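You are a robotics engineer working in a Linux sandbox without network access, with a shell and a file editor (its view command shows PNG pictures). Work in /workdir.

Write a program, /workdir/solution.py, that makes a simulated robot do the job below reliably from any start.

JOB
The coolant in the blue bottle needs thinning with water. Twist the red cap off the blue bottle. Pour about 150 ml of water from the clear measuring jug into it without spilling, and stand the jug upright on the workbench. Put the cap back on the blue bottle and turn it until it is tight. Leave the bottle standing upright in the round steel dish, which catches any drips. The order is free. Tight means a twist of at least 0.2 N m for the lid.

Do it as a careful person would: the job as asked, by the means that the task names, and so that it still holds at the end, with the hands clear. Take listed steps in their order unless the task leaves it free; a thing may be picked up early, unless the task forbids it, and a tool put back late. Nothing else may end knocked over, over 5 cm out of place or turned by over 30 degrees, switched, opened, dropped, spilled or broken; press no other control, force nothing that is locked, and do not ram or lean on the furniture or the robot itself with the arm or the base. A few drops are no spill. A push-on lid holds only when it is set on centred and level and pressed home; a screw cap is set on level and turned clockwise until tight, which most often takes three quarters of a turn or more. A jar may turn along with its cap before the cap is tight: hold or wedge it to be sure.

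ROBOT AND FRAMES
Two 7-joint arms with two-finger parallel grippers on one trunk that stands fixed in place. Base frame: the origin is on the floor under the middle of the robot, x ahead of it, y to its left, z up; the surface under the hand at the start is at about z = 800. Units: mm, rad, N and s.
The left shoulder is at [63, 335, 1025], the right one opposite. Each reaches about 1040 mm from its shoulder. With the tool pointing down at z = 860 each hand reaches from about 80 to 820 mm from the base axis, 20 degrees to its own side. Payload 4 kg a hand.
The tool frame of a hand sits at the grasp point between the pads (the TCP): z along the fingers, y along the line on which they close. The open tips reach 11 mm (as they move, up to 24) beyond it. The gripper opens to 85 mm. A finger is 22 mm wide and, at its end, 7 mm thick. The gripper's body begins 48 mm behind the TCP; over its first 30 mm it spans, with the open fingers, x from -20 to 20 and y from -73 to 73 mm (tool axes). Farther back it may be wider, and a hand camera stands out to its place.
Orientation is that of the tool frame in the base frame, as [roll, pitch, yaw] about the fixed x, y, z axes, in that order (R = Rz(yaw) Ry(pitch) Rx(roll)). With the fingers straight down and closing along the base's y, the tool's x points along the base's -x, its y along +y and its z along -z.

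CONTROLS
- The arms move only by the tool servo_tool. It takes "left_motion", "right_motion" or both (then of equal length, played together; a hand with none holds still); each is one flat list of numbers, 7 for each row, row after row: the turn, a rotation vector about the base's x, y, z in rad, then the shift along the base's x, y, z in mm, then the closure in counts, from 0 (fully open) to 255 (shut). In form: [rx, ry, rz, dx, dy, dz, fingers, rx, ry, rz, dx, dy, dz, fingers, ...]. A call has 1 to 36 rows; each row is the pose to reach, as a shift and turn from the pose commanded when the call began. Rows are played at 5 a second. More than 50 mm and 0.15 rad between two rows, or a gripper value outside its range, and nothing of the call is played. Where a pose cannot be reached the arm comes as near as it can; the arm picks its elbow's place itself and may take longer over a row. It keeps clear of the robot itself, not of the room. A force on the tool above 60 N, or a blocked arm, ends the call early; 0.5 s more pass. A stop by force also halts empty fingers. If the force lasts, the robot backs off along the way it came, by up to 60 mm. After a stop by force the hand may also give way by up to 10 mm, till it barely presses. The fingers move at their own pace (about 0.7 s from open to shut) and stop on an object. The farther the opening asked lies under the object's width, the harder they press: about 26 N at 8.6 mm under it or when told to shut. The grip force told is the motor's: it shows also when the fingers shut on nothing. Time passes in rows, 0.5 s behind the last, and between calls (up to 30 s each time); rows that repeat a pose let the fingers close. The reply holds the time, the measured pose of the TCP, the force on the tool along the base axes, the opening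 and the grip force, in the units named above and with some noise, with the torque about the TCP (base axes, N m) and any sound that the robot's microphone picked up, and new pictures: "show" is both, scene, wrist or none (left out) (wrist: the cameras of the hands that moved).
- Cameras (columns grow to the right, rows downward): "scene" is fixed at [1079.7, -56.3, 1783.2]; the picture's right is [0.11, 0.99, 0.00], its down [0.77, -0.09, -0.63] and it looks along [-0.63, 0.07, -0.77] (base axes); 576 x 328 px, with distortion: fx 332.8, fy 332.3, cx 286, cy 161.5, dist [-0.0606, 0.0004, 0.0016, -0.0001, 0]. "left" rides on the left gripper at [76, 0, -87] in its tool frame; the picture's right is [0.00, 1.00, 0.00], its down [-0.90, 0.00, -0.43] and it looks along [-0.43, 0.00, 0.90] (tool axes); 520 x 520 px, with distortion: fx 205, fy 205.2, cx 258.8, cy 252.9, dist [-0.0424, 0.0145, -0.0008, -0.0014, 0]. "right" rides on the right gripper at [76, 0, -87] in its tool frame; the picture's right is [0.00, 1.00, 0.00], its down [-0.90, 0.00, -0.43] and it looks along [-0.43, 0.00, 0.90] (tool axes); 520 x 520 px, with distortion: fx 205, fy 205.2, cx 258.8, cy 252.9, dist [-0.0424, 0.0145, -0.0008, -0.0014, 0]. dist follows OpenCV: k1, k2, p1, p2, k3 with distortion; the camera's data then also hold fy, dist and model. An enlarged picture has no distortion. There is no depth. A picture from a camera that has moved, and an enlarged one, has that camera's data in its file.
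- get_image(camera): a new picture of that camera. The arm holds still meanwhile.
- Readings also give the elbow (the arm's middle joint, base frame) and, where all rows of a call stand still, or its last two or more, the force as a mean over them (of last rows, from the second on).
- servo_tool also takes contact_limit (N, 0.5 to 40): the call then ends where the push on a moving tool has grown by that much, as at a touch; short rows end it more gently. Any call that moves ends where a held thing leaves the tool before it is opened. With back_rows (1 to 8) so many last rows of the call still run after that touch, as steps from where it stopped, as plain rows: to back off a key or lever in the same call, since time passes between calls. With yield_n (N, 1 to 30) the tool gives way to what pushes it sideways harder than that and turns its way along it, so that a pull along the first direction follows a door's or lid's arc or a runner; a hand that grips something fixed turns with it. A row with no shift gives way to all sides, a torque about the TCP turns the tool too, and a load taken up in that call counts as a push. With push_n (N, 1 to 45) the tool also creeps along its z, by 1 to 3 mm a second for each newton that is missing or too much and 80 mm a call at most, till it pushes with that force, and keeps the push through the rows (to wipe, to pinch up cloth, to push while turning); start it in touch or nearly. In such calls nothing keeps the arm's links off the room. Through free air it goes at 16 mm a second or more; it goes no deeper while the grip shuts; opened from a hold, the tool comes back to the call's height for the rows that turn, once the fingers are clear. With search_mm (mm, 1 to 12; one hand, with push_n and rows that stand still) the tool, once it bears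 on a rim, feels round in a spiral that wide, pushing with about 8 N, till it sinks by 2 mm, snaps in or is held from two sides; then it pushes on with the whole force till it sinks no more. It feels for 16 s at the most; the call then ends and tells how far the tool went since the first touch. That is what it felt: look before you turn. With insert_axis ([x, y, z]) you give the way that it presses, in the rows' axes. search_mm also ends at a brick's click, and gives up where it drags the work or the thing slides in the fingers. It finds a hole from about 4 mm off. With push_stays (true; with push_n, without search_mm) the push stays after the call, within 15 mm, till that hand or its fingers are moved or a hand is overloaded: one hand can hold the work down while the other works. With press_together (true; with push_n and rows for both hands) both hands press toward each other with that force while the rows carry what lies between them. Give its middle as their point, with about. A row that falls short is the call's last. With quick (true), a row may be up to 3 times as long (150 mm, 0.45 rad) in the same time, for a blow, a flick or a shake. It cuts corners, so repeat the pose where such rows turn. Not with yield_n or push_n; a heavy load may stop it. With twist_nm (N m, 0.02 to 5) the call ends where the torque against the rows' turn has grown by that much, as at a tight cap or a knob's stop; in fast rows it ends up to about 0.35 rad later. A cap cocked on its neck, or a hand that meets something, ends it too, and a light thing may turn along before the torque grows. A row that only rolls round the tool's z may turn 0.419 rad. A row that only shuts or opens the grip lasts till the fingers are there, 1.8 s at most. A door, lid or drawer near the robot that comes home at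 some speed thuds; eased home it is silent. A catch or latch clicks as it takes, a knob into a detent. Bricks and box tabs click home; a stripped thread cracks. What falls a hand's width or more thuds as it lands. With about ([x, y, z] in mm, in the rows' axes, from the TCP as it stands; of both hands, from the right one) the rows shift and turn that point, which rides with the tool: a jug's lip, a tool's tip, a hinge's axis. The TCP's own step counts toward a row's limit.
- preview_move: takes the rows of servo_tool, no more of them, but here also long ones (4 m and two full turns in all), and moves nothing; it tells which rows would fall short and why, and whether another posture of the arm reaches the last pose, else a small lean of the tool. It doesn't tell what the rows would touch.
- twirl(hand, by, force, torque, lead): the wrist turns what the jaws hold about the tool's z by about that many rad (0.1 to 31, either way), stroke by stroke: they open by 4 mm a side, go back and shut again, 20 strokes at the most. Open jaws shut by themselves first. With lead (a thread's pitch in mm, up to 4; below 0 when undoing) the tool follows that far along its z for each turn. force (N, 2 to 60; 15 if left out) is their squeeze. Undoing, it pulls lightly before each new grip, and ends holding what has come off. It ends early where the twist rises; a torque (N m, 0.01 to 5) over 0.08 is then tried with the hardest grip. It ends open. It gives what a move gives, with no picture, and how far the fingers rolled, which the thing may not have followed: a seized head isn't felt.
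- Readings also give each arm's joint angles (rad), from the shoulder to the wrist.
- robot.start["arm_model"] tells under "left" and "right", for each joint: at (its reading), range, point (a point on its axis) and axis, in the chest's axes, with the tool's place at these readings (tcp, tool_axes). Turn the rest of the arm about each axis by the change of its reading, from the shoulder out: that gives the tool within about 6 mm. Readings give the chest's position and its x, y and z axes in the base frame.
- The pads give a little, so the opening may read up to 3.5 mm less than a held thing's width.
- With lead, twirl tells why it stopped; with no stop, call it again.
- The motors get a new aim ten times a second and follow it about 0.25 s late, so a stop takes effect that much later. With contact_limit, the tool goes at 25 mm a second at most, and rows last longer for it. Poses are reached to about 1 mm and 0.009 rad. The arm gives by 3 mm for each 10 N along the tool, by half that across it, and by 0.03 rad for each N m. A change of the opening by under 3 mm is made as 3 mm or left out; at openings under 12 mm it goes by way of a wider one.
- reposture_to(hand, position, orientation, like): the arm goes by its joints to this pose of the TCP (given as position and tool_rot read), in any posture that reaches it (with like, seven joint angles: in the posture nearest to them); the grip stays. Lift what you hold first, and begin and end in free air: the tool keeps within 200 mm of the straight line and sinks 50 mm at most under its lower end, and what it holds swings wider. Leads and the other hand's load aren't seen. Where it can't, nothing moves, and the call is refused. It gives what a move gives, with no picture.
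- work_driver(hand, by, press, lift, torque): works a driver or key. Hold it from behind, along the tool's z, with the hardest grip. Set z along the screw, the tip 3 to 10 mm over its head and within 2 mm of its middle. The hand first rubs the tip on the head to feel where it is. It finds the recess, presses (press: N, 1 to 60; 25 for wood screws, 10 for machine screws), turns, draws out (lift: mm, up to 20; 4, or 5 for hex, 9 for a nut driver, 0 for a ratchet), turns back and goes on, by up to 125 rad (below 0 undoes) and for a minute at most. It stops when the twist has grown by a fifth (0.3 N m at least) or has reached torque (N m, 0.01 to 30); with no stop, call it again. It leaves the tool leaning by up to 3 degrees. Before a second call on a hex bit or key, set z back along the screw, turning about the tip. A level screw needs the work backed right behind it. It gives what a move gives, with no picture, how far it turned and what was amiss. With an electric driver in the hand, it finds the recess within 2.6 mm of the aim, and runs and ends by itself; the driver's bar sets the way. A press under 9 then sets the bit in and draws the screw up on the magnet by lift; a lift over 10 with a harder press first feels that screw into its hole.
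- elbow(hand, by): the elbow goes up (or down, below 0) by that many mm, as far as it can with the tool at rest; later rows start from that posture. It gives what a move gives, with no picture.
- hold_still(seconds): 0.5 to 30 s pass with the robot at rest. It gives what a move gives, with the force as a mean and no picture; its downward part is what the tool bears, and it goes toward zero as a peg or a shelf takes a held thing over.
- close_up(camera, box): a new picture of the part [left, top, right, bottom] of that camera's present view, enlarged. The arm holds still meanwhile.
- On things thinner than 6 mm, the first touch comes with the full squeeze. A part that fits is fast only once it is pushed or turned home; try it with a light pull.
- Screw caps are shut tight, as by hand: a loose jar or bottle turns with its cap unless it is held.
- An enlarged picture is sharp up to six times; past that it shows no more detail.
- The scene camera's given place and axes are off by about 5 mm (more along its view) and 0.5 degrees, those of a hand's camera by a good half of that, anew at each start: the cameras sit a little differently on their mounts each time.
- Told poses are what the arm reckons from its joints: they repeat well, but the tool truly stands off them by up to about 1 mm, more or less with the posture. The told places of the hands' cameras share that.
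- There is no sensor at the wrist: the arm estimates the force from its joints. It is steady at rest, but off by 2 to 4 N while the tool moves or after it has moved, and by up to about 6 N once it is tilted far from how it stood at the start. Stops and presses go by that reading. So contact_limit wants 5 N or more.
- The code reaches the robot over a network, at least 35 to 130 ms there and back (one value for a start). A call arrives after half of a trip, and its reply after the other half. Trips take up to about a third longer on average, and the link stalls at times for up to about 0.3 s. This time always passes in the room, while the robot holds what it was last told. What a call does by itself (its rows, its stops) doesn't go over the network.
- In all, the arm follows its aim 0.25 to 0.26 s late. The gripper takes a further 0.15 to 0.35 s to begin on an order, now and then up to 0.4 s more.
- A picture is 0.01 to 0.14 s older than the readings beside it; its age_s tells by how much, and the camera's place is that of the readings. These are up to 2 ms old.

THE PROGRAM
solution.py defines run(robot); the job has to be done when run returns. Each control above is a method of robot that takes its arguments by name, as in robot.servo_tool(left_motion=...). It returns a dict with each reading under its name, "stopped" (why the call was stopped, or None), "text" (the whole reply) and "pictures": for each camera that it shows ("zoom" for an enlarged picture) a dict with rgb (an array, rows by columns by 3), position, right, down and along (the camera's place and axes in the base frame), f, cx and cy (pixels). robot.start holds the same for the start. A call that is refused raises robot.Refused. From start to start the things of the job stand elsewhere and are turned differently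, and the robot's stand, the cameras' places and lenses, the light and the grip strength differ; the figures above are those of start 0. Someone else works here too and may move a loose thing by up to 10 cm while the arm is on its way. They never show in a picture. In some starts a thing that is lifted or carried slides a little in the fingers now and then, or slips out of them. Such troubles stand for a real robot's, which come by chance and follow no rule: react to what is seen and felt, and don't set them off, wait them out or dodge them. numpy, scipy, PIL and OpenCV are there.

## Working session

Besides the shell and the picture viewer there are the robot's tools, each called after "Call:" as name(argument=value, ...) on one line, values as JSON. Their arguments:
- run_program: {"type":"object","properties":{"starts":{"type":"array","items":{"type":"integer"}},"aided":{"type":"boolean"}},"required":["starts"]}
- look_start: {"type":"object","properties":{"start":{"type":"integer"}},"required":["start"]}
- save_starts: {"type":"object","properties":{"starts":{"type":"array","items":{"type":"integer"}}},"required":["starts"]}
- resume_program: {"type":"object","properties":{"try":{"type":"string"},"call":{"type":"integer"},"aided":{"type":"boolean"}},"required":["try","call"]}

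Start 0 reads:
time: 0.0
left_position: [363.1, 97.7, 1233.9]
left_tool_rot: [3.141, 0.0, 3.14]
left_contact_force: [0.0, 0.0, 0.0]
left_torque: [0.0, 0.0, 0.0]
left_opening: 85.1
left_gripper_force: 0.0
left_joint angles: [0.552, 0.211, -0.143, 1.014, 0.031, 1.918, 2.463]
left_elbow: [137.9, 289.1, 1436.0]
right_position: [330.4, -179.6, 1233.9]
right_tool_rot: [3.142, 0.0, 3.142]
right_contact_force: [0.0, 0.0, 0.0]
right_torque: [0.0, 0.0, 0.0]
right_opening: 85.1
right_gripper_force: 0.0
right_joint angles: [0.483, 0.026, -0.021, 1.227, 0.0, 1.888, 2.637]
right_elbow: [71.8, -330.1, 1445.0]
chest position: [0.0, 0.1, 1024.8]
chest axes: [[1.0, -0.0002, 0.0], [0.0002, 1.0, 0.0], [0.0, 0.0, 1.0]]
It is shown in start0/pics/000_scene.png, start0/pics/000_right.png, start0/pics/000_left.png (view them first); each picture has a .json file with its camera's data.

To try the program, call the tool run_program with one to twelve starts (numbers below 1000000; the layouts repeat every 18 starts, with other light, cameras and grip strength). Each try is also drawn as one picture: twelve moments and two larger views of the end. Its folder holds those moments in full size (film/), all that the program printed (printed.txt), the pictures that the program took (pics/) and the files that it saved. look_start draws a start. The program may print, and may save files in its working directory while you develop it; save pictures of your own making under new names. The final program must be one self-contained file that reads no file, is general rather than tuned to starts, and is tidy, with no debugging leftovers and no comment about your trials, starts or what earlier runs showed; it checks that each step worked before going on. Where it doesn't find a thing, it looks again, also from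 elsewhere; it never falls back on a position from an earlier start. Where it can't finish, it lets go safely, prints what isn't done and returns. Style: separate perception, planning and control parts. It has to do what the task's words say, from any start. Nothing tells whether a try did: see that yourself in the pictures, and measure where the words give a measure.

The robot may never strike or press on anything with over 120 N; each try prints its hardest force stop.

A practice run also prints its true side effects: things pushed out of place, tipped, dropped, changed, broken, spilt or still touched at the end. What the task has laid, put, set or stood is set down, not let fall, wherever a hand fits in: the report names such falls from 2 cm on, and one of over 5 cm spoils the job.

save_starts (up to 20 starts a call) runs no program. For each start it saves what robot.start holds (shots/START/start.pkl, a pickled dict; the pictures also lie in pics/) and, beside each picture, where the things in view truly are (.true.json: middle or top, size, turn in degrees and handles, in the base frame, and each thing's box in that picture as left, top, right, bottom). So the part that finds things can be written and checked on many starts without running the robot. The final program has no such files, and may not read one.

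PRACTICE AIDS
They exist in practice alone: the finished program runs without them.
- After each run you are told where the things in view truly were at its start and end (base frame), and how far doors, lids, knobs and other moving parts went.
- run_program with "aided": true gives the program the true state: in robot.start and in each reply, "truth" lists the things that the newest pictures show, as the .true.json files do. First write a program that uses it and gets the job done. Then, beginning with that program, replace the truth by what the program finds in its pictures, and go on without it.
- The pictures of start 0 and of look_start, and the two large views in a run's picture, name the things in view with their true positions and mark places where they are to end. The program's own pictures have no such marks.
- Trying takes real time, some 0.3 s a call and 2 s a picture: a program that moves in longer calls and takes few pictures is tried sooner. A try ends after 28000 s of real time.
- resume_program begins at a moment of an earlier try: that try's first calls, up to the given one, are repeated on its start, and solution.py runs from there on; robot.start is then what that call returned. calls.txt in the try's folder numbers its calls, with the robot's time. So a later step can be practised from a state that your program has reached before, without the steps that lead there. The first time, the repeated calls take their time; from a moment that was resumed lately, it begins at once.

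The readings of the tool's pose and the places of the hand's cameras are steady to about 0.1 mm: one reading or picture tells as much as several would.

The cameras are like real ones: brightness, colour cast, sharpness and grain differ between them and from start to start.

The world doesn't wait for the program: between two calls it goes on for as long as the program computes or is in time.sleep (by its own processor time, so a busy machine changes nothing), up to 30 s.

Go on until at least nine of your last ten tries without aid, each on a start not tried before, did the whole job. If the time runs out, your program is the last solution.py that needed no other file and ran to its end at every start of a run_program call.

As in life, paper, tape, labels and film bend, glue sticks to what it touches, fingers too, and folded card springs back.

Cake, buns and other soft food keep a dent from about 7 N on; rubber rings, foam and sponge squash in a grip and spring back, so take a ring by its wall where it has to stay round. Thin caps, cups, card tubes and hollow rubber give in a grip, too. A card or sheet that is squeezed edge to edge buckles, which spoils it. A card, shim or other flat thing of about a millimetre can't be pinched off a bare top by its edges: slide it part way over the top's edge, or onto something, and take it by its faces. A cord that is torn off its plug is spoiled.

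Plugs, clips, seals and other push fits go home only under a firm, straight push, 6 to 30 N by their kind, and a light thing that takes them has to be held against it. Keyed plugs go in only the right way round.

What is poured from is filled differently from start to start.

```bash
cd /workdir; ls -laR . | head -50; for f in start0/pics/*.json; do echo $f; cat $f; echo; done; nproc; free -g; python3 -c "import numpy, scipy, cv2, PIL; print(numpy.__version__, scipy.__version__, cv2.__version__, PIL.__version__)"
```

```text
.:
total 16
drwxr-xr-x  4 agent agent 4096 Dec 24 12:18 .
drwxr-xr-x 22 root  root  4096 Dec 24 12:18 ..
drwxr-xr-x  2 agent agent 4096 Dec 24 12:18 pics
drwxr-xr-x  3 agent agent 4096 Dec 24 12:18 start0

./pics:
total 8
drwxr-xr-x 2 agent agent 4096 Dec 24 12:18 .
drwxr-xr-x 4 agent agent 4096 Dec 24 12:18 ..

./start0:
total 12
drwxr-xr-x 3 agent agent 4096 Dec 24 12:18 .
drwxr-xr-x 4 agent agent 4096 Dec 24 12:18 ..
drwxr-xr-x 2 agent agent 4096 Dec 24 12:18 pics

./start0/pics:
total 1020
drwxr-xr-x 2 agent agent   4096 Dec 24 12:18 .
drwxr-xr-x 3 agent agent   4096 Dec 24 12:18 ..
-rw-r--r-- 1 agent agent    273 Jan  1  1970 000_left.json
-rw-r--r-- 1 agent agent 372908 Jan  1  1970 000_left.png
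-rw-r--r-- 1 agent agent    270 Jan  1  1970 000_right.json
-rw-r--r-- 1 agent agent 343218 Jan  1  1970 000_right.png
-rw-r--r-- 1 agent agent    272 Jan  1  1970 000_scene.json
-rw-r--r-- 1 agent agent 302649 Jan  1  1970 000_scene.png
start0/pics/000_left.json
{"position": [286.4, 97.4, 1320.6], "right": [0.0034, 1.0, 0.0008], "down": [0.9025, -0.0034, 0.4307], "along": [0.4307, -0.0007, -0.9025], "f": 205.0, "cx": 258.8, "cy": 252.9, "fy": 205.2, "dist": [-0.0424, 0.0145, -0.0008, -0.0014, 0], "model": "radial", "age_s": 0.083}
start0/pics/000_right.json
{"position": [254.5, -180.0, 1319.9], "right": [0.0025, 1.0, 0.0], "down": [0.9026, -0.0023, 0.4305], "along": [0.4305, -0.0011, -0.9026], "f": 205.0, "cx": 258.8, "cy": 252.9, "fy": 205.2, "dist": [-0.0424, 0.0145, -0.0008, -0.0014, 0], "model": "radial", "age_s": 0.1}
start0/pics/000_scene.json
{"position": [1079.7, -56.3, 1783.2], "right": [0.1132, 0.9936, 0.0], "down": [0.7683, -0.0875, -0.634], "along": [-0.63, 0.0718, -0.7733], "f": 332.8, "cx": 286.0, "cy": 161.5, "fy": 332.3, "dist": [-0.0606, 0.0004, 0.0016, -0.0001, 0], "model": "radial", "age_s": 0.104}
2
               total        used        free      shared  buff/cache   available
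Mem:               3           0           3           0           0           3
Swap:              0           0           0
2.3.5 1.16.1 4.12.0 12.3.0
```

View /workdir/start0/pics/000_scene.png

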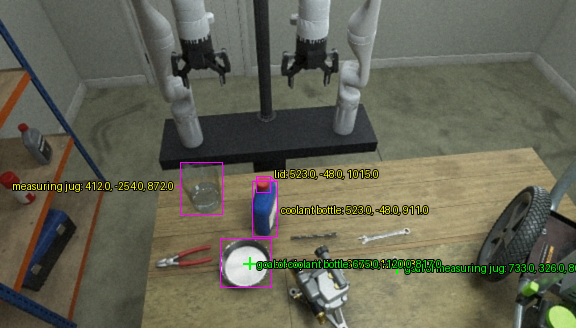

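View /workdir/start0/pics/000_right.png

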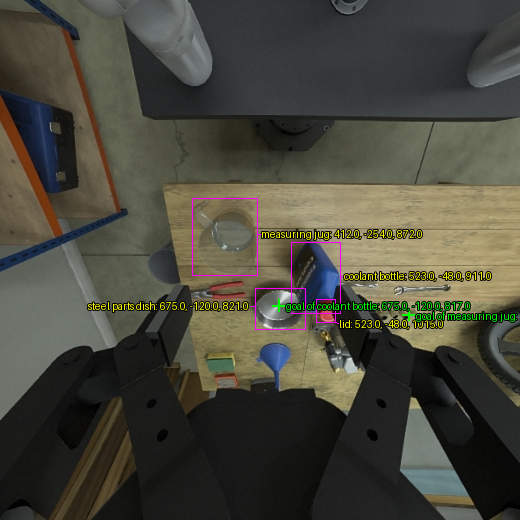

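View /workdir/start0/pics/000_left.png

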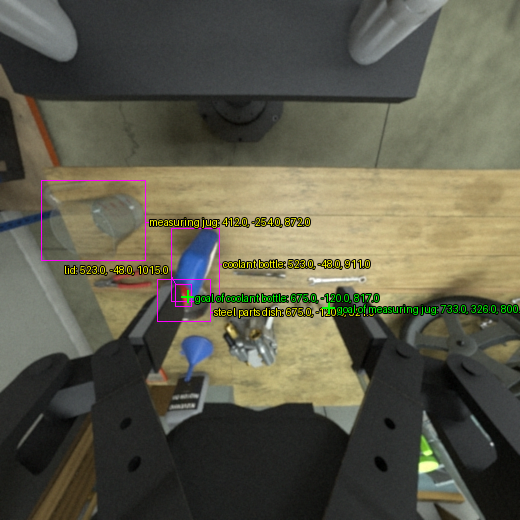

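Call:
save_starts(starts=[0,1,2,3,4,5,6,7,8,9,10,11,12,13,14,15,16,17])

```text
shots/0: start.pkl, pics/000_scene.true.json, pics/000_right.true.json, pics/000_left.true.json
shots/1: start.pkl, pics/000_scene.true.json, pics/000_right.true.json, pics/000_left.true.json
shots/2: start.pkl, pics/000_scene.true.json, pics/000_right.true.json, pics/000_left.true.json
shots/3: start.pkl, pics/000_scene.true.json, pics/000_right.true.json, pics/000_left.true.json
shots/4: start.pkl, pics/000_scene.true.json, pics/000_right.true.json, pics/000_left.true.json
shots/5: start.pkl, pics/000_scene.true.json, pics/000_right.true.json, pics/000_left.true.json
shots/6: start.pkl, pics/000_scene.true.json, pics/000_right.true.json, pics/000_left.true.json
shots/7: start.pkl, pics/000_scene.true.json, pics/000_right.true.json, pics/000_left.true.json
shots/8: start.pkl, pics/000_scene.true.json, pics/000_right.true.json, pics/000_left.true.json
shots/9: start.pkl, pics/000_scene.true.json, pics/000_right.true.json, pics/000_left.true.json
shots/10: start.pkl, pics/000_scene.true.json, pics/000_right.true.json, pics/000_left.true.json
shots/11: start.pkl, pics/000_scene.true.json, pics/000_right.true.json, pics/000_left.true.json
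shots/12: start.pkl, pics/000_scene.true.json, pics/000_right.true.json, pics/000_left.true.json
shots/13: start.pkl, pics/000_scene.true.json, pics/000_right.true.json, pics/000_left.true.json
shots/14: start.pkl, pics/000_scene.true.json, pics/000_right.true.json, pics/000_left.true.json
shots/15: start.pkl, pics/000_scene.true.json, pics/000_right.true.json, pics/000_left.true.json
shots/16: start.pkl, pics/000_scene.true.json, pics/000_right.true.json, pics/000_left.true.json
shots/17: start.pkl, pics/000_scene.true.json, pics/000_right.true.json, pics/000_left.true.json
```

```bash
cd /workdir; ls -R shots/0; cat shots/0/pics/*.true.json; python3 -c "
import pickle
s=pickle.load(open('shots/0/start.pkl','rb'))
for k,v in s.items():
    if k=='pictures':
        for c,p in v.items(): print(c,{a:(b if a!='rgb' else b.shape) for a,b in p.items()})
    else: print(k,v)
"
```

```text
shots/0:
pics
start.pkl

shots/0/pics:
000_left.json
000_left.png
000_left.true.json
000_right.json
000_right.png
000_right.true.json
000_scene.json
000_scene.png
000_scene.true.json
{"time_s": 0.0, "things": [{"name": "coolant bottle", "centre": [523.0, -48.0, 911.0], "size": [117.0, 58.0, 223.0], "yaw": -20.0, "tilt": 0, "foot_top_z": [800.0, 1023.0], "box": [171, 228, 219, 301]}, {"name": "measuring jug", "centre": [412.0, -254.0, 872.0], "size": [173.0, 120.0, 145.0], "yaw": -142.0, "tilt": 0, "foot_top_z": [800.0, 945.0], "handles": [[349.0, -303.0, 880.0]], "box": [41, 180, 145, 260]}, {"name": "workbench", "top": [733.0, 326.0, 800.0], "size": [1473.0, 815.0], "yaw": -90.0}, {"name": "steel parts dish", "centre": [675.0, -120.0, 821.0], "size": [150.0, 146.0, 42.0], "yaw": -90.0, "tilt": 0, "foot_top_z": [800.0, 842.0], "box": [157, 279, 210, 321]}, {"name": "lid", "centre": [523.0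, -48.0, 1015.0], "size": [40.0, 40.0, 22.0], "yaw": -20.0, "tilt": 0, "foot_top_z": [1004.0, 1026.0], "box": [175, 284, 191, 306]}]}{"time_s": 0.0, "things": [{"name": "coolant bottle", "centre": [523.0, -48.0, 911.0], "size": [117.0, 58.0, 223.0], "yaw": -20.0, "tilt": 0, "foot_top_z": [800.0, 1023.0], "box": [291, 242, 340, 313]}, {"name": "measuring jug", "centre": [412.0, -254.0, 872.0], "size": [173.0, 120.0, 145.0], "yaw": -142.0, "tilt": 0, "foot_top_z": [800.0, 945.0], "handles": [[349.0, -303.0, 880.0]], "box": [192, 198, 257, 275]}, {"name": "workbench", "top": [733.0, 326.0, 800.0], "size": [1473.0, 815.0], "yaw": -90.0}, {"name": "steel parts dish", "centre": [675.0, -120.0, 821.0], "size": [150.0, 146.0, 42.0], "yaw": -90.0, "tilt": 0, "foot_top_z": [800.0, 842.0], "box": [255, 288, 305, 329]}, {"name": "lid", "centre": [523.0, -48.0, 1015.0], "size": [40.0, 40.0, 22.0], "yaw": -20.0, "tilt": 0, "foot_top_z": [1004.0, 1026.0], "box": [316, 299, 335, 322]}]}{"time_s": 0.0, "things": [{"name": "coolant bottle", "centre": [523.0, -48.0, 911.0], "size": [117.0, 58.0, 223.0], "yaw": -20.0, "tilt": 0, "foot_top_z": [800.0, 1023.0], "box": [252, 181, 277, 236]}, {"name": "measuring jug", "centre": [412.0, -254.0, 872.0], "size": [173.0, 120.0, 145.0], "yaw": -142.0, "tilt": 0, "foot_top_z": [800.0, 945.0], "handles": [[349.0, -303.0, 880.0]], "box": [180, 162, 222, 214]}, {"name": "workbench", "top": [733.0, 326.0, 800.0], "size": [1473.0, 815.0], "yaw": -90.0}, {"name": "steel parts dish", "centre": [675.0, -120.0, 821.0], "size": [150.0, 146.0, 42.0], "yaw": -90.0, "tilt": 0, "foot_top_z": [800.0, 842.0], "box": [220, 238, 271, 287]}, {"name": "lid", "centre": [523.0, -48.0, 1015.0], "size": [40.0, 40.0, 22.0], "yaw": -20.0, "tilt": 0, "foot_top_z": [1004.0, 1026.0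], "box": [256, 176, 270, 192]}]}stopped None
text time: 0.0
left_position: [363.1, 97.7, 1233.9]
left_tool_rot: [3.141, 0.0, 3.14]
left_contact_force: [0.0, 0.0, 0.0]
left_torque: [0.0, 0.0, 0.0]
left_opening: 85.1
left_gripper_force: 0.0
left_joint angles: [0.552, 0.211, -0.143, 1.014, 0.031, 1.918, 2.463]
left_elbow: [137.9, 289.1, 1436.0]
right_position: [330.4, -179.6, 1233.9]
right_tool_rot: [3.142, 0.0, 3.142]
right_contact_force: [0.0, 0.0, 0.0]
right_torque: [0.0, 0.0, 0.0]
right_opening: 85.1
right_gripper_force: 0.0
right_joint angles: [0.483, 0.026, -0.021, 1.227, 0.0, 1.888, 2.637]
right_elbow: [71.8, -330.1, 1445.0]
chest position: [0.0, 0.1, 1024.8]
chest axes: [[1.0, -0.0002, 0.0], [0.0002, 1.0, 0.0], [0.0, 0.0, 1.0]]
time 0.0
left_position [363.1, 97.7, 1233.9]
left_tool_rot [3.141, 0.0, 3.14]
left_contact_force [0.0, 0.0, 0.0]
left_torque [0.0, 0.0, 0.0]
left_opening 85.1
left_gripper_force 0.0
left_joint angles [0.552, 0.211, -0.143, 1.014, 0.031, 1.918, 2.463]
left_elbow [137.9, 289.1, 1436.0]
right_position [330.4, -179.6, 1233.9]
right_tool_rot [3.142, 0.0, 3.142]
right_contact_force [0.0, 0.0, 0.0]
right_torque [0.0, 0.0, 0.0]
right_opening 85.1
right_gripper_force 0.0
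right_joint angles [0.483, 0.026, -0.021, 1.227, 0.0, 1.888, 2.637]
right_elbow [71.8, -330.1, 1445.0]
chest position [0.0, 0.1, 1024.8]
chest axes [[1.0, -0.0002, 0.0], [0.0002, 1.0, 0.0], [0.0, 0.0, 1.0]]
scene {'position': array([1079.7,  -56.3, 1783.2]), 'right': array([0.1132, 0.9936, 0.    ]), 'down': array([ 0.7683, -0.0875, -0.634 ]), 'along': array([-0.63  ,  0.0718, -0.7733]), 'f': 332.8, 'cx': 286.0, 'cy': 161.5, 'fy': 332.3, 'dist': array([-0.0606,  0.0004,  0.0016, -0.0001,  0.    ]), 'model': 'radial', 'age_s': 0.104, 'rgb': (328, 576, 3)}
right {'position': array([ 254.5, -180. , 1319.9]), 'right': array([0.0025, 1.    , 0.    ]), 'down': array([ 0.9026, -0.0023,  0.4305]), 'along': array([ 0.4305, -0.0011, -0.9026]), 'f': 205.0, 'cx': 258.8, 'cy': 252.9, 'fy': 205.2, 'dist': array([-0.0424,  0.0145, -0.0008, -0.0014,  0.    ]), 'model': 'radial', 'age_s': 0.1, 'rgb': (520, 520, 3)}
left {'position': array([ 286.4,   97.4, 1320.6]), 'right': array([3.4e-03, 1.0e+00, 8.0e-04]), 'down': array([ 0.9025, -0.0034,  0.4307]), 'along': array([ 4.307e-01, -7.000e-04, -9.025e-01]), 'f': 205.0, 'cx': 258.8, 'cy': 252.9, 'fy': 205.2, 'dist': array([-0.0424,  0.0145, -0.0008, -0.0014,  0.    ]), 'model': 'radial', 'age_s': 0.083, 'rgb': (520, 520, 3)}
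arm_model {'left': {'at': [0.55152, 0.21206, -0.14259, 1.01369, 0.03211, 1.91829, 2.46231], 'range': [[-3.05433, 3.05433], [-2.19911, 2.19911], [-3.05433, 3.05433], [0.03491, 2.53073], [-3.05433, 3.05433], [-2.04204, 2.04204], [-3.05433, 3.05433]], 'point': [[60.0, 330.0, -128.4], [62.8, 334.6, 0.0], [103.9, 316.8, 205.7], [137.5, 288.7, 411.5], [285.8, 160.5, 482.6], [363.2, 97.7, 518.6], [363.0, 97.7, 351.2]], 'axis': [[0.0, 0.0, -1.0], [0.5239, 0.8518, 0.0], [0.1792, -0.1103, 0.9776], [0.637, 0.7703, -0.0299], [0.7312, -0.5914, 0.3401], [0.6288, 0.7776, 0.0002], [-0.0002, 0.0005, -1.0]], 'slides': [False, False, False, False, False, False, False], 'tcp': [363.0, 97.8, 209.1], 'tool_axes': [[-1.0, 0.0008, 0.0002], [0.0008, 1.0, 0.0005], [-0.0002, 0.0005, -1.0]]}, 'right': {'at': [0.48363, 0.02705, -0.02094, 1.22679, 0.00087, 1.88845, 2.63719], 'range': [[-3.05433, 3.05433], [-2.19911, 2.19911], [-3.05433, 3.05433], [0.03491, 2.53073], [-3.05433, 3.05433], [-2.04204, 2.04204], [-3.05433, 3.05433]], 'point': [[60.0, -330.0, -128.4], [62.5, -334.8, 0.0], [70.5, -337.8, 210.3], [72.4, -329.5, 420.6], [242.7, -228.3, 485.6], [330.8, -179.5, 518.6], [330.6, -179.4, 351.2]], 'axis': [[0.0, 0.0, 1.0], [-0.4649, 0.8853, 0.0], [-0.0239, -0.0125, -0.9996], [-0.4833, 0.8754, 0.0006], [-0.8319, -0.4591, -0.3117], [-0.4831, 0.8755, -0.0002], [0.0004, 0.0004, 1.0]], 'slides': [False, False, False, False, False, False, False], 'tcp': [330.6, -179.5, 209.1], 'tool_axes': [[-1.0, 0.0001, 0.0004], [0.0001, 1.0, -0.0004], [-0.0004, -0.0004, -1.0]]}}
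```

```bash
cd /workdir; python3 -c "
import json,pickle
for i in range(18):
    s=pickle.load(open(f'shots/{i}/start.pkl','rb'))
    print('START',i,s['left_position'],s['right_position'],s['chest position'], s['pictures']['scene']['position'],s['pictures']['scene']['f'],s['pictures']['left']['f'])
    seen={}
    for c in ['scene','right','left']:
        d=json.load(open(f'shots/{i}/pics/000_{c}.true.json'))
        for t in (d if isinstance(d,list) else d.get('things',d)):
            seen.setdefault(t['name'],t)
    for n,t in seen.items():
        print('   ',{k:v for k,v in t.items() if k!='box'})
"
```

```text
START 0 [363.1, 97.7, 1233.9] [330.4, -179.6, 1233.9] [0.0, 0.1, 1024.8] [1079.7  -56.3 1783.2] 332.8 205.0
    {'name': 'coolant bottle', 'centre': [523.0, -48.0, 911.0], 'size': [117.0, 58.0, 223.0], 'yaw': -20.0, 'tilt': 0, 'foot_top_z': [800.0, 1023.0]}
    {'name': 'measuring jug', 'centre': [412.0, -254.0, 872.0], 'size': [173.0, 120.0, 145.0], 'yaw': -142.0, 'tilt': 0, 'foot_top_z': [800.0, 945.0], 'handles': [[349.0, -303.0, 880.0]]}
    {'name': 'workbench', 'top': [733.0, 326.0, 800.0], 'size': [1473.0, 815.0], 'yaw': -90.0}
    {'name': 'steel parts dish', 'centre': [675.0, -120.0, 821.0], 'size': [150.0, 146.0, 42.0], 'yaw': -90.0, 'tilt': 0, 'foot_top_z': [800.0, 842.0]}
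    {'name': 'lid', 'centre': [523.0, -48.0, 1015.0], 'size': [40.0, 40.0, 22.0], 'yaw': -20.0, 'tilt': 0, 'foot_top_z': [1004.0, 1026.0]}
START 1 [343.9, 152.3, 1233.9] [355.4, -122.7, 1233.4] [-0.1, -0.2, 1024.8] [ 870.1  464.9 1781.7] 341.2 205.0
    {'name': 'coolant bottle', 'centre': [576.0, 27.0, 911.0], 'size': [117.0, 58.0, 223.0], 'yaw': 130.0, 'tilt': 0, 'foot_top_z': [800.0, 1023.0]}
    {'name': 'measuring jug', 'centre': [542.0, -211.0, 872.0], 'size': [173.0, 120.0, 145.0], 'yaw': 159.0, 'tilt': 0, 'foot_top_z': [800.0, 945.0], 'handles': [[467.0, -182.0, 880.0]]}
    {'name': 'workbench', 'top': [833.0, 226.0, 800.0], 'size': [1473.0, 815.0], 'yaw': -90.0}
    {'name': 'steel parts dish', 'centre': [775.0, -220.0, 821.0], 'size': [150.0, 146.0, 42.0], 'yaw': -90.0, 'tilt': 0, 'foot_top_z': [800.0, 842.0]}
    {'name': 'lid', 'centre': [576.0, 27.0, 1015.0], 'size': [40.0, 40.0, 22.0], 'yaw': 130.0, 'tilt': 0, 'foot_top_z': [1004.0, 1026.0]}
START 2 [365.8, 86.5, 1234.2] [343.7, -153.3, 1234.0] [0.1, 0.1, 1024.7] [ 670.8 -692.2 1713. ] 340.7 205.0
    {'name': 'coolant bottle', 'centre': [417.0, -64.0, 911.0], 'size': [117.0, 58.0, 223.0], 'yaw': -115.0, 'tilt': 0, 'foot_top_z': [800.0, 1023.0]}
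    {'name': 'measuring jug', 'centre': [482.0, -258.0, 872.0], 'size': [173.0, 120.0, 145.0], 'yaw': 97.0, 'tilt': 0, 'foot_top_z': [800.0, 945.0], 'handles': [[472.0, -178.0, 880.0]]}
    {'name': 'workbench', 'top': [783.0, 276.0, 800.0], 'size': [1473.0, 815.0], 'yaw': -90.0}
    {'name': 'steel parts dish', 'centre': [739.0, -172.0, 821.0], 'size': [150.0, 146.0, 42.0], 'yaw': -85.0, 'tilt': 0, 'foot_top_z': [800.0, 842.0]}
    {'name': 'lid', 'centre': [417.0, -64.0, 1015.0], 'size': [40.0, 40.0, 22.0], 'yaw': -115.0, 'tilt': 0, 'foot_top_z': [1004.0, 1026.0]}
START 3 [342.2, 156.5, 1258.1] [365.3, -89.9, 1261.9] [0.0, -0.0, 1024.7] [ 972.4 -649.4 1668.5] 320.7 205.0
    {'name': 'coolant bottle', 'centre': [547.0, 105.0, 911.0], 'size': [117.0, 58.0, 223.0], 'yaw': -59.0, 'tilt': 0, 'foot_top_z': [800.0, 1023.0]}
    {'name': 'measuring jug', 'centre': [575.0, -285.0, 872.0], 'size': [173.0, 120.0, 145.0], 'yaw': 124.0, 'tilt': 0, 'foot_top_z': [800.0, 945.0], 'handles': [[530.0, -218.0, 880.0]]}
    {'name': 'workbench', 'top': [833.0, 326.0, 800.0], 'size': [1473.0, 815.0], 'yaw': -90.0}
    {'name': 'steel parts dish', 'centre': [775.0, -120.0, 821.0], 'size': [150.0, 146.0, 42.0], 'yaw': -90.0, 'tilt': 0, 'foot_top_z': [800.0, 842.0]}
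    {'name': 'lid', 'centre': [547.0, 105.0, 1015.0], 'size': [40.0, 40.0, 22.0], 'yaw': -59.0, 'tilt': 0, 'foot_top_z': [1004.0, 1026.0]}
START 4 [366.8, 83.2, 1234.0] [312.9, -209.2, 1233.7] [0.1, -0.1, 1024.9] [  57.  -561.6 1589.6] 373.5 205.0
    {'name': 'coolant bottle', 'centre': [543.0, -156.0, 911.0], 'size': [117.0, 58.0, 223.0], 'yaw': 24.0, 'tilt': 0, 'foot_top_z': [800.0, 1023.0]}
    {'name': 'measuring jug', 'centre': [567.0, -311.0, 872.0], 'size': [173.0, 120.0, 145.0], 'yaw': -180.0, 'tilt': 0, 'foot_top_z': [800.0, 945.0], 'handles': [[487.0, -311.0, 880.0]]}
    {'name': 'workbench', 'top': [833.0, 276.0, 800.0], 'size': [1473.0, 815.0], 'yaw': -90.0}
    {'name': 'steel parts dish', 'centre': [807.0, -175.0, 821.0], 'size': [150.0, 146.0, 42.0], 'yaw': -170.0, 'tilt': 0, 'foot_top_z': [800.0, 842.0]}
    {'name': 'lid', 'centre': [543.0, -156.0, 1015.0], 'size': [40.0, 40.0, 22.0], 'yaw': 24.0, 'tilt': 0, 'foot_top_z': [1004.0, 1026.0]}
START 5 [376.2, 6.7, 1234.2] [295.4, -232.8, 1234.3] [0.1, -0.1, 1024.9] [1207.6 -243.7 1741.1] 327.2 205.0
    {'name': 'coolant bottle', 'centre': [495.0, -260.0, 911.0], 'size': [117.0, 58.0, 223.0], 'yaw': -25.0, 'tilt': 0, 'foot_top_z': [800.0, 1023.0]}
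    {'name': 'measuring jug', 'centre': [460.0, -428.0, 872.0], 'size': [173.0, 120.0, 145.0], 'yaw': -46.0, 'tilt': 0, 'foot_top_z': [800.0, 945.0], 'handles': [[516.0, -486.0, 880.0]]}
    {'name': 'workbench', 'top': [783.0, 226.0, 800.0], 'size': [1473.0, 815.0], 'yaw': -90.0}
    {'name': 'steel parts dish', 'centre': [725.0, -220.0, 821.0], 'size': [150.0, 146.0, 42.0], 'yaw': -90.0, 'tilt': 0, 'foot_top_z': [800.0, 842.0]}
    {'name': 'lid', 'centre': [495.0, -260.0, 1015.0], 'size': [40.0, 40.0, 22.0], 'yaw': -25.0, 'tilt': 0, 'foot_top_z': [1004.0, 1026.0]}
START 6 [367.0, 82.8, 1233.9] [326.2, -186.9, 1233.9] [-0.1, 0.0, 1024.8] [1093.3   -2.3 1875.6] 321.3 205.0
    {'name': 'coolant bottle', 'centre': [494.0, -90.0, 911.0], 'size': [117.0, 58.0, 223.0], 'yaw': 3.0, 'tilt': 0, 'foot_top_z': [800.0, 1023.0]}
    {'name': 'measuring jug', 'centre': [482.0, -302.0, 872.0], 'size': [173.0, 120.0, 145.0], 'yaw': 60.0, 'tilt': 0, 'foot_top_z': [800.0, 945.0], 'handles': [[522.0, -233.0, 880.0]]}
    {'name': 'workbench', 'top': [833.0, 326.0, 800.0], 'size': [1473.0, 815.0], 'yaw': -90.0}
    {'name': 'steel parts dish', 'centre': [775.0, -120.0, 821.0], 'size': [150.0, 146.0, 42.0], 'yaw': -90.0, 'tilt': 0, 'foot_top_z': [800.0, 842.0]}
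    {'name': 'lid', 'centre': [494.0, -90.0, 1015.0], 'size': [40.0, 40.0, 22.0], 'yaw': 3.0, 'tilt': 0, 'foot_top_z': [1004.0, 1026.0]}
START 7 [358.7, 112.9, 1233.9] [327.2, -185.9, 1234.2] [0.0, 0.1, 1024.8] [1106.5   -6.6 1779.1] 317.5 205.0
    {'name': 'coolant bottle', 'centre': [387.0, -112.0, 911.0], 'size': [117.0, 58.0, 223.0], 'yaw': -40.0, 'tilt': 0, 'foot_top_z': [800.0, 1023.0]}
    {'name': 'measuring jug', 'centre': [416.0, -331.0, 872.0], 'size': [173.0, 120.0, 145.0], 'yaw': -173.0, 'tilt': 0, 'foot_top_z': [800.0, 945.0], 'handles': [[337.0, -340.0, 880.0]]}
    {'name': 'workbench', 'top': [733.0, 326.0, 800.0], 'size': [1473.0, 815.0], 'yaw': -90.0}
    {'name': 'steel parts dish', 'centre': [675.0, -120.0, 821.0], 'size': [150.0, 146.0, 42.0], 'yaw': -90.0, 'tilt': 0, 'foot_top_z': [800.0, 842.0]}
    {'name': 'lid', 'centre': [387.0, -112.0, 1015.0], 'size': [40.0, 40.0, 22.0], 'yaw': -40.0, 'tilt': 0, 'foot_top_z': [1004.0, 1026.0]}
START 8 [356.1, 120.0, 1234.0] [324.3, -191.3, 1256.7] [-0.1, 0.0, 1024.6] [1122.4  220.4 1784.3] 291.3 205.0
    {'name': 'coolant bottle', 'centre': [480.0, -99.0, 911.0], 'size': [117.0, 58.0, 223.0], 'yaw': -137.0, 'tilt': 0, 'foot_top_z': [800.0, 1023.0]}
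    {'name': 'measuring jug', 'centre': [503.0, -381.0, 872.0], 'size': [173.0, 120.0, 145.0], 'yaw': 2.0, 'tilt': 0, 'foot_top_z': [800.0, 945.0], 'handles': [[583.0, -378.0, 880.0]]}
    {'name': 'workbench', 'top': [833.0, 276.0, 800.0], 'size': [1473.0, 815.0], 'yaw': -90.0}
    {'name': 'steel parts dish', 'centre': [709.0, -171.0, 821.0], 'size': [150.0, 146.0, 42.0], 'yaw': 0.0, 'tilt': 0, 'foot_top_z': [800.0, 842.0]}
    {'name': 'lid', 'centre': [480.0, -99.0, 1015.0], 'size': [40.0, 40.0, 22.0], 'yaw': -137.0, 'tilt': 0, 'foot_top_z': [1004.0, 1026.0]}
START 9 [375.5, 21.2, 1234.1] [305.1, -220.6, 1233.7] [0.1, 0.1, 1024.8] [1220.1   59.4 2108.6] 416.0 205.0
    {'name': 'coolant bottle', 'centre': [429.0, -159.0, 911.0], 'size': [117.0, 58.0, 223.0], 'yaw': -118.0, 'tilt': 0, 'foot_top_z': [800.0, 1023.0]}
    {'name': 'measuring jug', 'centre': [390.0, -370.0, 872.0], 'size': [173.0, 120.0, 145.0], 'yaw': -25.0, 'tilt': 0, 'foot_top_z': [800.0, 945.0], 'handles': [[463.0, -404.0, 880.0]]}
    {'name': 'workbench', 'top': [732.0, 227.0, 800.0], 'size': [1473.0, 815.0], 'yaw': -90.0}
    {'name': 'steel parts dish', 'centre': [675.0, -220.0, 821.0], 'size': [150.0, 146.0, 42.0], 'yaw': -90.0, 'tilt': 0, 'foot_top_z': [800.0, 842.0]}
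    {'name': 'lid', 'centre': [429.0, -159.0, 1015.0], 'size': [40.0, 40.0, 22.0], 'yaw': -118.0, 'tilt': 0, 'foot_top_z': [1004.0, 1026.0]}
    {'name': 'new pump inlet nut', 'centre': [711.0, -7.0, 937.0], 'handles': [[711.0, -7.0, 937.0]], 'moves': 'turns', 'axis': [0.94, 0.34, 0.0], 'pivot': [712.0, -7.0, 937.0], 'now': -0.0, 'shut_open': [0.0, 360.0]}
START 10 [364.4, 94.1, 1234.1] [318.7, -200.6, 1233.8] [-0.0, -0.1, 1024.8] [ 756.3  438.8 1787.2] 306.9 205.0
    {'name': 'coolant bottle', 'centre': [383.0, -97.0, 911.0], 'size': [117.0, 58.0, 223.0], 'yaw': -73.0, 'tilt': 0, 'foot_top_z': [800.0, 1023.0]}
    {'name': 'measuring jug', 'centre': [447.0, -437.0, 872.0], 'size': [173.0, 120.0, 145.0], 'yaw': -16.0, 'tilt': 0, 'foot_top_z': [800.0, 945.0], 'handles': [[524.0, -459.0, 880.0]]}
    {'name': 'workbench', 'top': [733.0, 226.0, 800.0], 'size': [1473.0, 815.0], 'yaw': -90.0}
    {'name': 'steel parts dish', 'centre': [675.0, -220.0, 821.0], 'size': [150.0, 146.0, 42.0], 'yaw': -90.0, 'tilt': 0, 'foot_top_z': [800.0, 842.0]}
    {'name': 'lid', 'centre': [383.0, -97.0, 1015.0], 'size': [40.0, 40.0, 22.0], 'yaw': -73.0, 'tilt': 0, 'foot_top_z': [1004.0, 1026.0]}
START 11 [335.3, 170.0, 1234.0] [345.5, -149.7, 1234.2] [-0.2, 0.2, 1024.8] [ 999.1 -148.7 1820.8] 290.7 205.0
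    {'name': 'coolant bottle', 'centre': [412.0, 47.0, 911.0], 'size': [117.0, 58.0, 223.0], 'yaw': 35.0, 'tilt': 0, 'foot_top_z': [800.0, 1023.0]}
    {'name': 'measuring jug', 'centre': [440.0, -214.0, 872.0], 'size': [173.0, 120.0, 145.0], 'yaw': -84.0, 'tilt': 0, 'foot_top_z': [800.0, 945.0], 'handles': [[448.0, -294.0, 880.0]]}
    {'name': 'workbench', 'top': [733.0, 226.0, 800.0], 'size': [1473.0, 815.0], 'yaw': -90.0}
    {'name': 'steel parts dish', 'centre': [675.0, -220.0, 821.0], 'size': [150.0, 146.0, 42.0], 'yaw': -90.0, 'tilt': 0, 'foot_top_z': [800.0, 842.0]}
    {'name': 'lid', 'centre': [412.0, 47.0, 1015.0], 'size': [40.0, 40.0, 22.0], 'yaw': 35.0, 'tilt': 0, 'foot_top_z': [1004.0, 1026.0]}
START 12 [364.3, 92.3, 1234.1] [349.1, -139.9, 1233.8] [-0.1, -0.0, 1024.8] [ 842.   470.3 1781.6] 301.3 205.0
    {'name': 'coolant bottle', 'centre': [433.0, -13.0, 911.0], 'size': [117.0, 58.0, 223.0], 'yaw': 70.0, 'tilt': 0, 'foot_top_z': [800.0, 1023.0]}
    {'name': 'measuring jug', 'centre': [479.0, -304.0, 872.0], 'size': [173.0, 120.0, 145.0], 'yaw': -119.0, 'tilt': 0, 'foot_top_z': [800.0, 945.0], 'handles': [[440.0, -374.0, 880.0]]}
    {'name': 'workbench', 'top': [783.0, 276.0, 800.0], 'size': [1473.0, 815.0], 'yaw': -90.0}
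    {'name': 'steel parts dish', 'centre': [725.0, -170.0, 821.0], 'size': [150.0, 146.0, 42.0], 'yaw': -90.0, 'tilt': 0, 'foot_top_z': [800.0, 842.0]}
    {'name': 'lid', 'centre': [433.0, -13.0, 1015.0], 'size': [40.0, 40.0, 22.0], 'yaw': 70.0, 'tilt': 0, 'foot_top_z': [1004.0, 1026.0]}
START 13 [341.9, 156.1, 1234.0] [352.8, -130.2, 1234.4] [0.1, 0.0, 1024.9] [1014.2 -688.  1546.1] 289.6 205.0
    {'name': 'coolant bottle', 'centre': [579.0, 118.0, 911.0], 'size': [117.0, 58.0, 223.0], 'yaw': 176.0, 'tilt': 0, 'foot_top_z': [800.0, 1023.0]}
    {'name': 'measuring jug', 'centre': [522.0, -243.0, 872.0], 'size': [173.0, 120.0, 145.0], 'yaw': 27.0, 'tilt': 0, 'foot_top_z': [800.0, 945.0], 'handles': [[593.0, -207.0, 880.0]]}
    {'name': 'workbench', 'top': [833.0, 276.0, 800.0], 'size': [1473.0, 815.0], 'yaw': -90.0}
    {'name': 'steel parts dish', 'centre': [803.0, -174.0, 821.0], 'size': [150.0, 146.0, 42.0], 'yaw': -172.0, 'tilt': 0, 'foot_top_z': [800.0, 842.0]}
    {'name': 'lid', 'centre': [579.0, 118.0, 1015.0], 'size': [40.0, 40.0, 22.0], 'yaw': 176.0, 'tilt': 0, 'foot_top_z': [1004.0, 1026.0]}
START 14 [358.4, 114.2, 1234.3] [319.9, -198.1, 1234.0] [-0.0, 0.2, 1024.9] [ 803.9 -665.3 1705.5] 307.2 205.0
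    {'name': 'coolant bottle', 'centre': [488.0, -78.0, 911.0], 'size': [117.0, 58.0, 223.0], 'yaw': 155.0, 'tilt': 0, 'foot_top_z': [800.0, 1023.0]}
    {'name': 'measuring jug', 'centre': [485.0, -255.0, 872.0], 'size': [173.0, 120.0, 145.0], 'yaw': 94.0, 'tilt': 0, 'foot_top_z': [800.0, 945.0], 'handles': [[479.0, -174.0, 880.0]]}
    {'name': 'workbench', 'top': [733.0, 226.0, 800.0], 'size': [1473.0, 815.0], 'yaw': -90.0}
    {'name': 'steel parts dish', 'centre': [728.0, -230.0, 821.0], 'size': [150.0, 146.0, 42.0], 'yaw': -5.0, 'tilt': 0, 'foot_top_z': [800.0, 842.0]}
    {'name': 'lid', 'centre': [488.0, -78.0, 1015.0], 'size': [40.0, 40.0, 22.0], 'yaw': 155.0, 'tilt': 0, 'foot_top_z': [1004.0, 1026.0]}
START 15 [368.8, 74.3, 1233.8] [301.6, -225.1, 1257.0] [0.0, -0.2, 1024.7] [1033.6 -337.  1817.5] 317.8 205.0
    {'name': 'coolant bottle', 'centre': [449.0, -168.0, 911.0], 'size': [117.0, 58.0, 223.0], 'yaw': -38.0, 'tilt': 0, 'foot_top_z': [800.0, 1023.0]}
    {'name': 'measuring jug', 'centre': [472.0, -364.0, 872.0], 'size': [173.0, 120.0, 145.0], 'yaw': 53.0, 'tilt': 0, 'foot_top_z': [800.0, 945.0], 'handles': [[520.0, -300.0, 880.0]]}
    {'name': 'workbench', 'top': [733.0, 276.0, 800.0], 'size': [1473.0, 815.0], 'yaw': -90.0}
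    {'name': 'steel parts dish', 'centre': [701.0, -160.0, 821.0], 'size': [150.0, 146.0, 42.0], 'yaw': 177.0, 'tilt': 0, 'foot_top_z': [800.0, 842.0]}
    {'name': 'lid', 'centre': [449.0, -168.0, 1015.0], 'size': [40.0, 40.0, 22.0], 'yaw': -38.0, 'tilt': 0, 'foot_top_z': [1004.0, 1026.0]}
START 16 [370.8, 64.9, 1234.5] [296.0, -231.9, 1234.0] [-0.1, 0.2, 1025.1] [1092.  -663.7 1583. ] 317.1 205.0
    {'name': 'coolant bottle', 'centre': [501.0, -92.0, 911.0], 'size': [117.0, 58.0, 223.0], 'yaw': 24.0, 'tilt': 0, 'foot_top_z': [800.0, 1023.0]}
    {'name': 'measuring jug', 'centre': [445.0, -378.0, 872.0], 'size': [173.0, 120.0, 145.0], 'yaw': -99.0, 'tilt': 0, 'foot_top_z': [800.0, 945.0], 'handles': [[432.0, -457.0, 880.0]]}
    {'name': 'workbench', 'top': [783.0, 226.0, 800.0], 'size': [1473.0, 815.0], 'yaw': -90.0}
    {'name': 'steel parts dish', 'centre': [725.0, -220.0, 821.0], 'size': [150.0, 146.0, 42.0], 'yaw': -90.0, 'tilt': 0, 'foot_top_z': [800.0, 842.0]}
    {'name': 'lid', 'centre': [501.0, -92.0, 1015.0], 'size': [40.0, 40.0, 22.0], 'yaw': 24.0, 'tilt': 0, 'foot_top_z': [1004.0, 1026.0]}
START 17 [373.2, 46.6, 1233.7] [298.6, -227.6, 1234.1] [0.0, 0.0, 1024.9] [1029.7 -601.2 1736.3] 333.1 205.0
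    {'name': 'coolant bottle', 'centre': [546.0, -150.0, 911.0], 'size': [117.0, 58.0, 223.0], 'yaw': 138.0, 'tilt': 0, 'foot_top_z': [800.0, 1023.0]}
    {'name': 'measuring jug', 'centre': [484.0, -393.0, 872.0], 'size': [173.0, 120.0, 145.0], 'yaw': -68.0, 'tilt': 0, 'foot_top_z': [800.0, 945.0], 'handles': [[514.0, -467.0, 880.0]]}
    {'name': 'workbench', 'top': [783.0, 276.0, 800.0], 'size': [1473.0, 815.0], 'yaw': -90.0}
    {'name': 'steel parts dish', 'centre': [763.0, -167.0, 821.0], 'size': [150.0, 146.0, 42.0], 'yaw': -98.0, 'tilt': 0, 'foot_top_z': [800.0, 842.0]}
    {'name': 'lid', 'centre': [546.0, -150.0, 1015.0], 'size': [40.0, 40.0, 22.0], 'yaw': 138.0, 'tilt': 0, 'foot_top_z': [1004.0, 1026.0]}
```

```bash
cd /workdir; mkdir -p v; python3 -c "
import pickle,numpy as np,cv2
from PIL import Image
S=[pickle.load(open(f'shots/{i}/start.pkl','rb')) for i in range(18)]
for k in range(2):
    ims=[S[i]['pictures']['scene']['rgb'] for i in range(9*k,9*k+9)]
    g=np.vstack([np.hstack(ims[3*r:3*r+3]) for r in range(3)])
    Image.fromarray(g).save(f'v/scene{k}.png')
    ims=[S[i]['pictures']['right']['rgb'][150:420,100:420] for i in range(9*k,9*k+9)]
    ims=[cv2.resize(a,None,fx=1.7,fy=1.7,interpolation=cv2.INTER_CUBIC) for a in ims]
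    g=np.vstack([np.hstack(ims[3*r:3*r+3]) for r in range(3)])
    Image.fromarray(g).save(f'v/right{k}.png')
"
```

```text
(no output)
```

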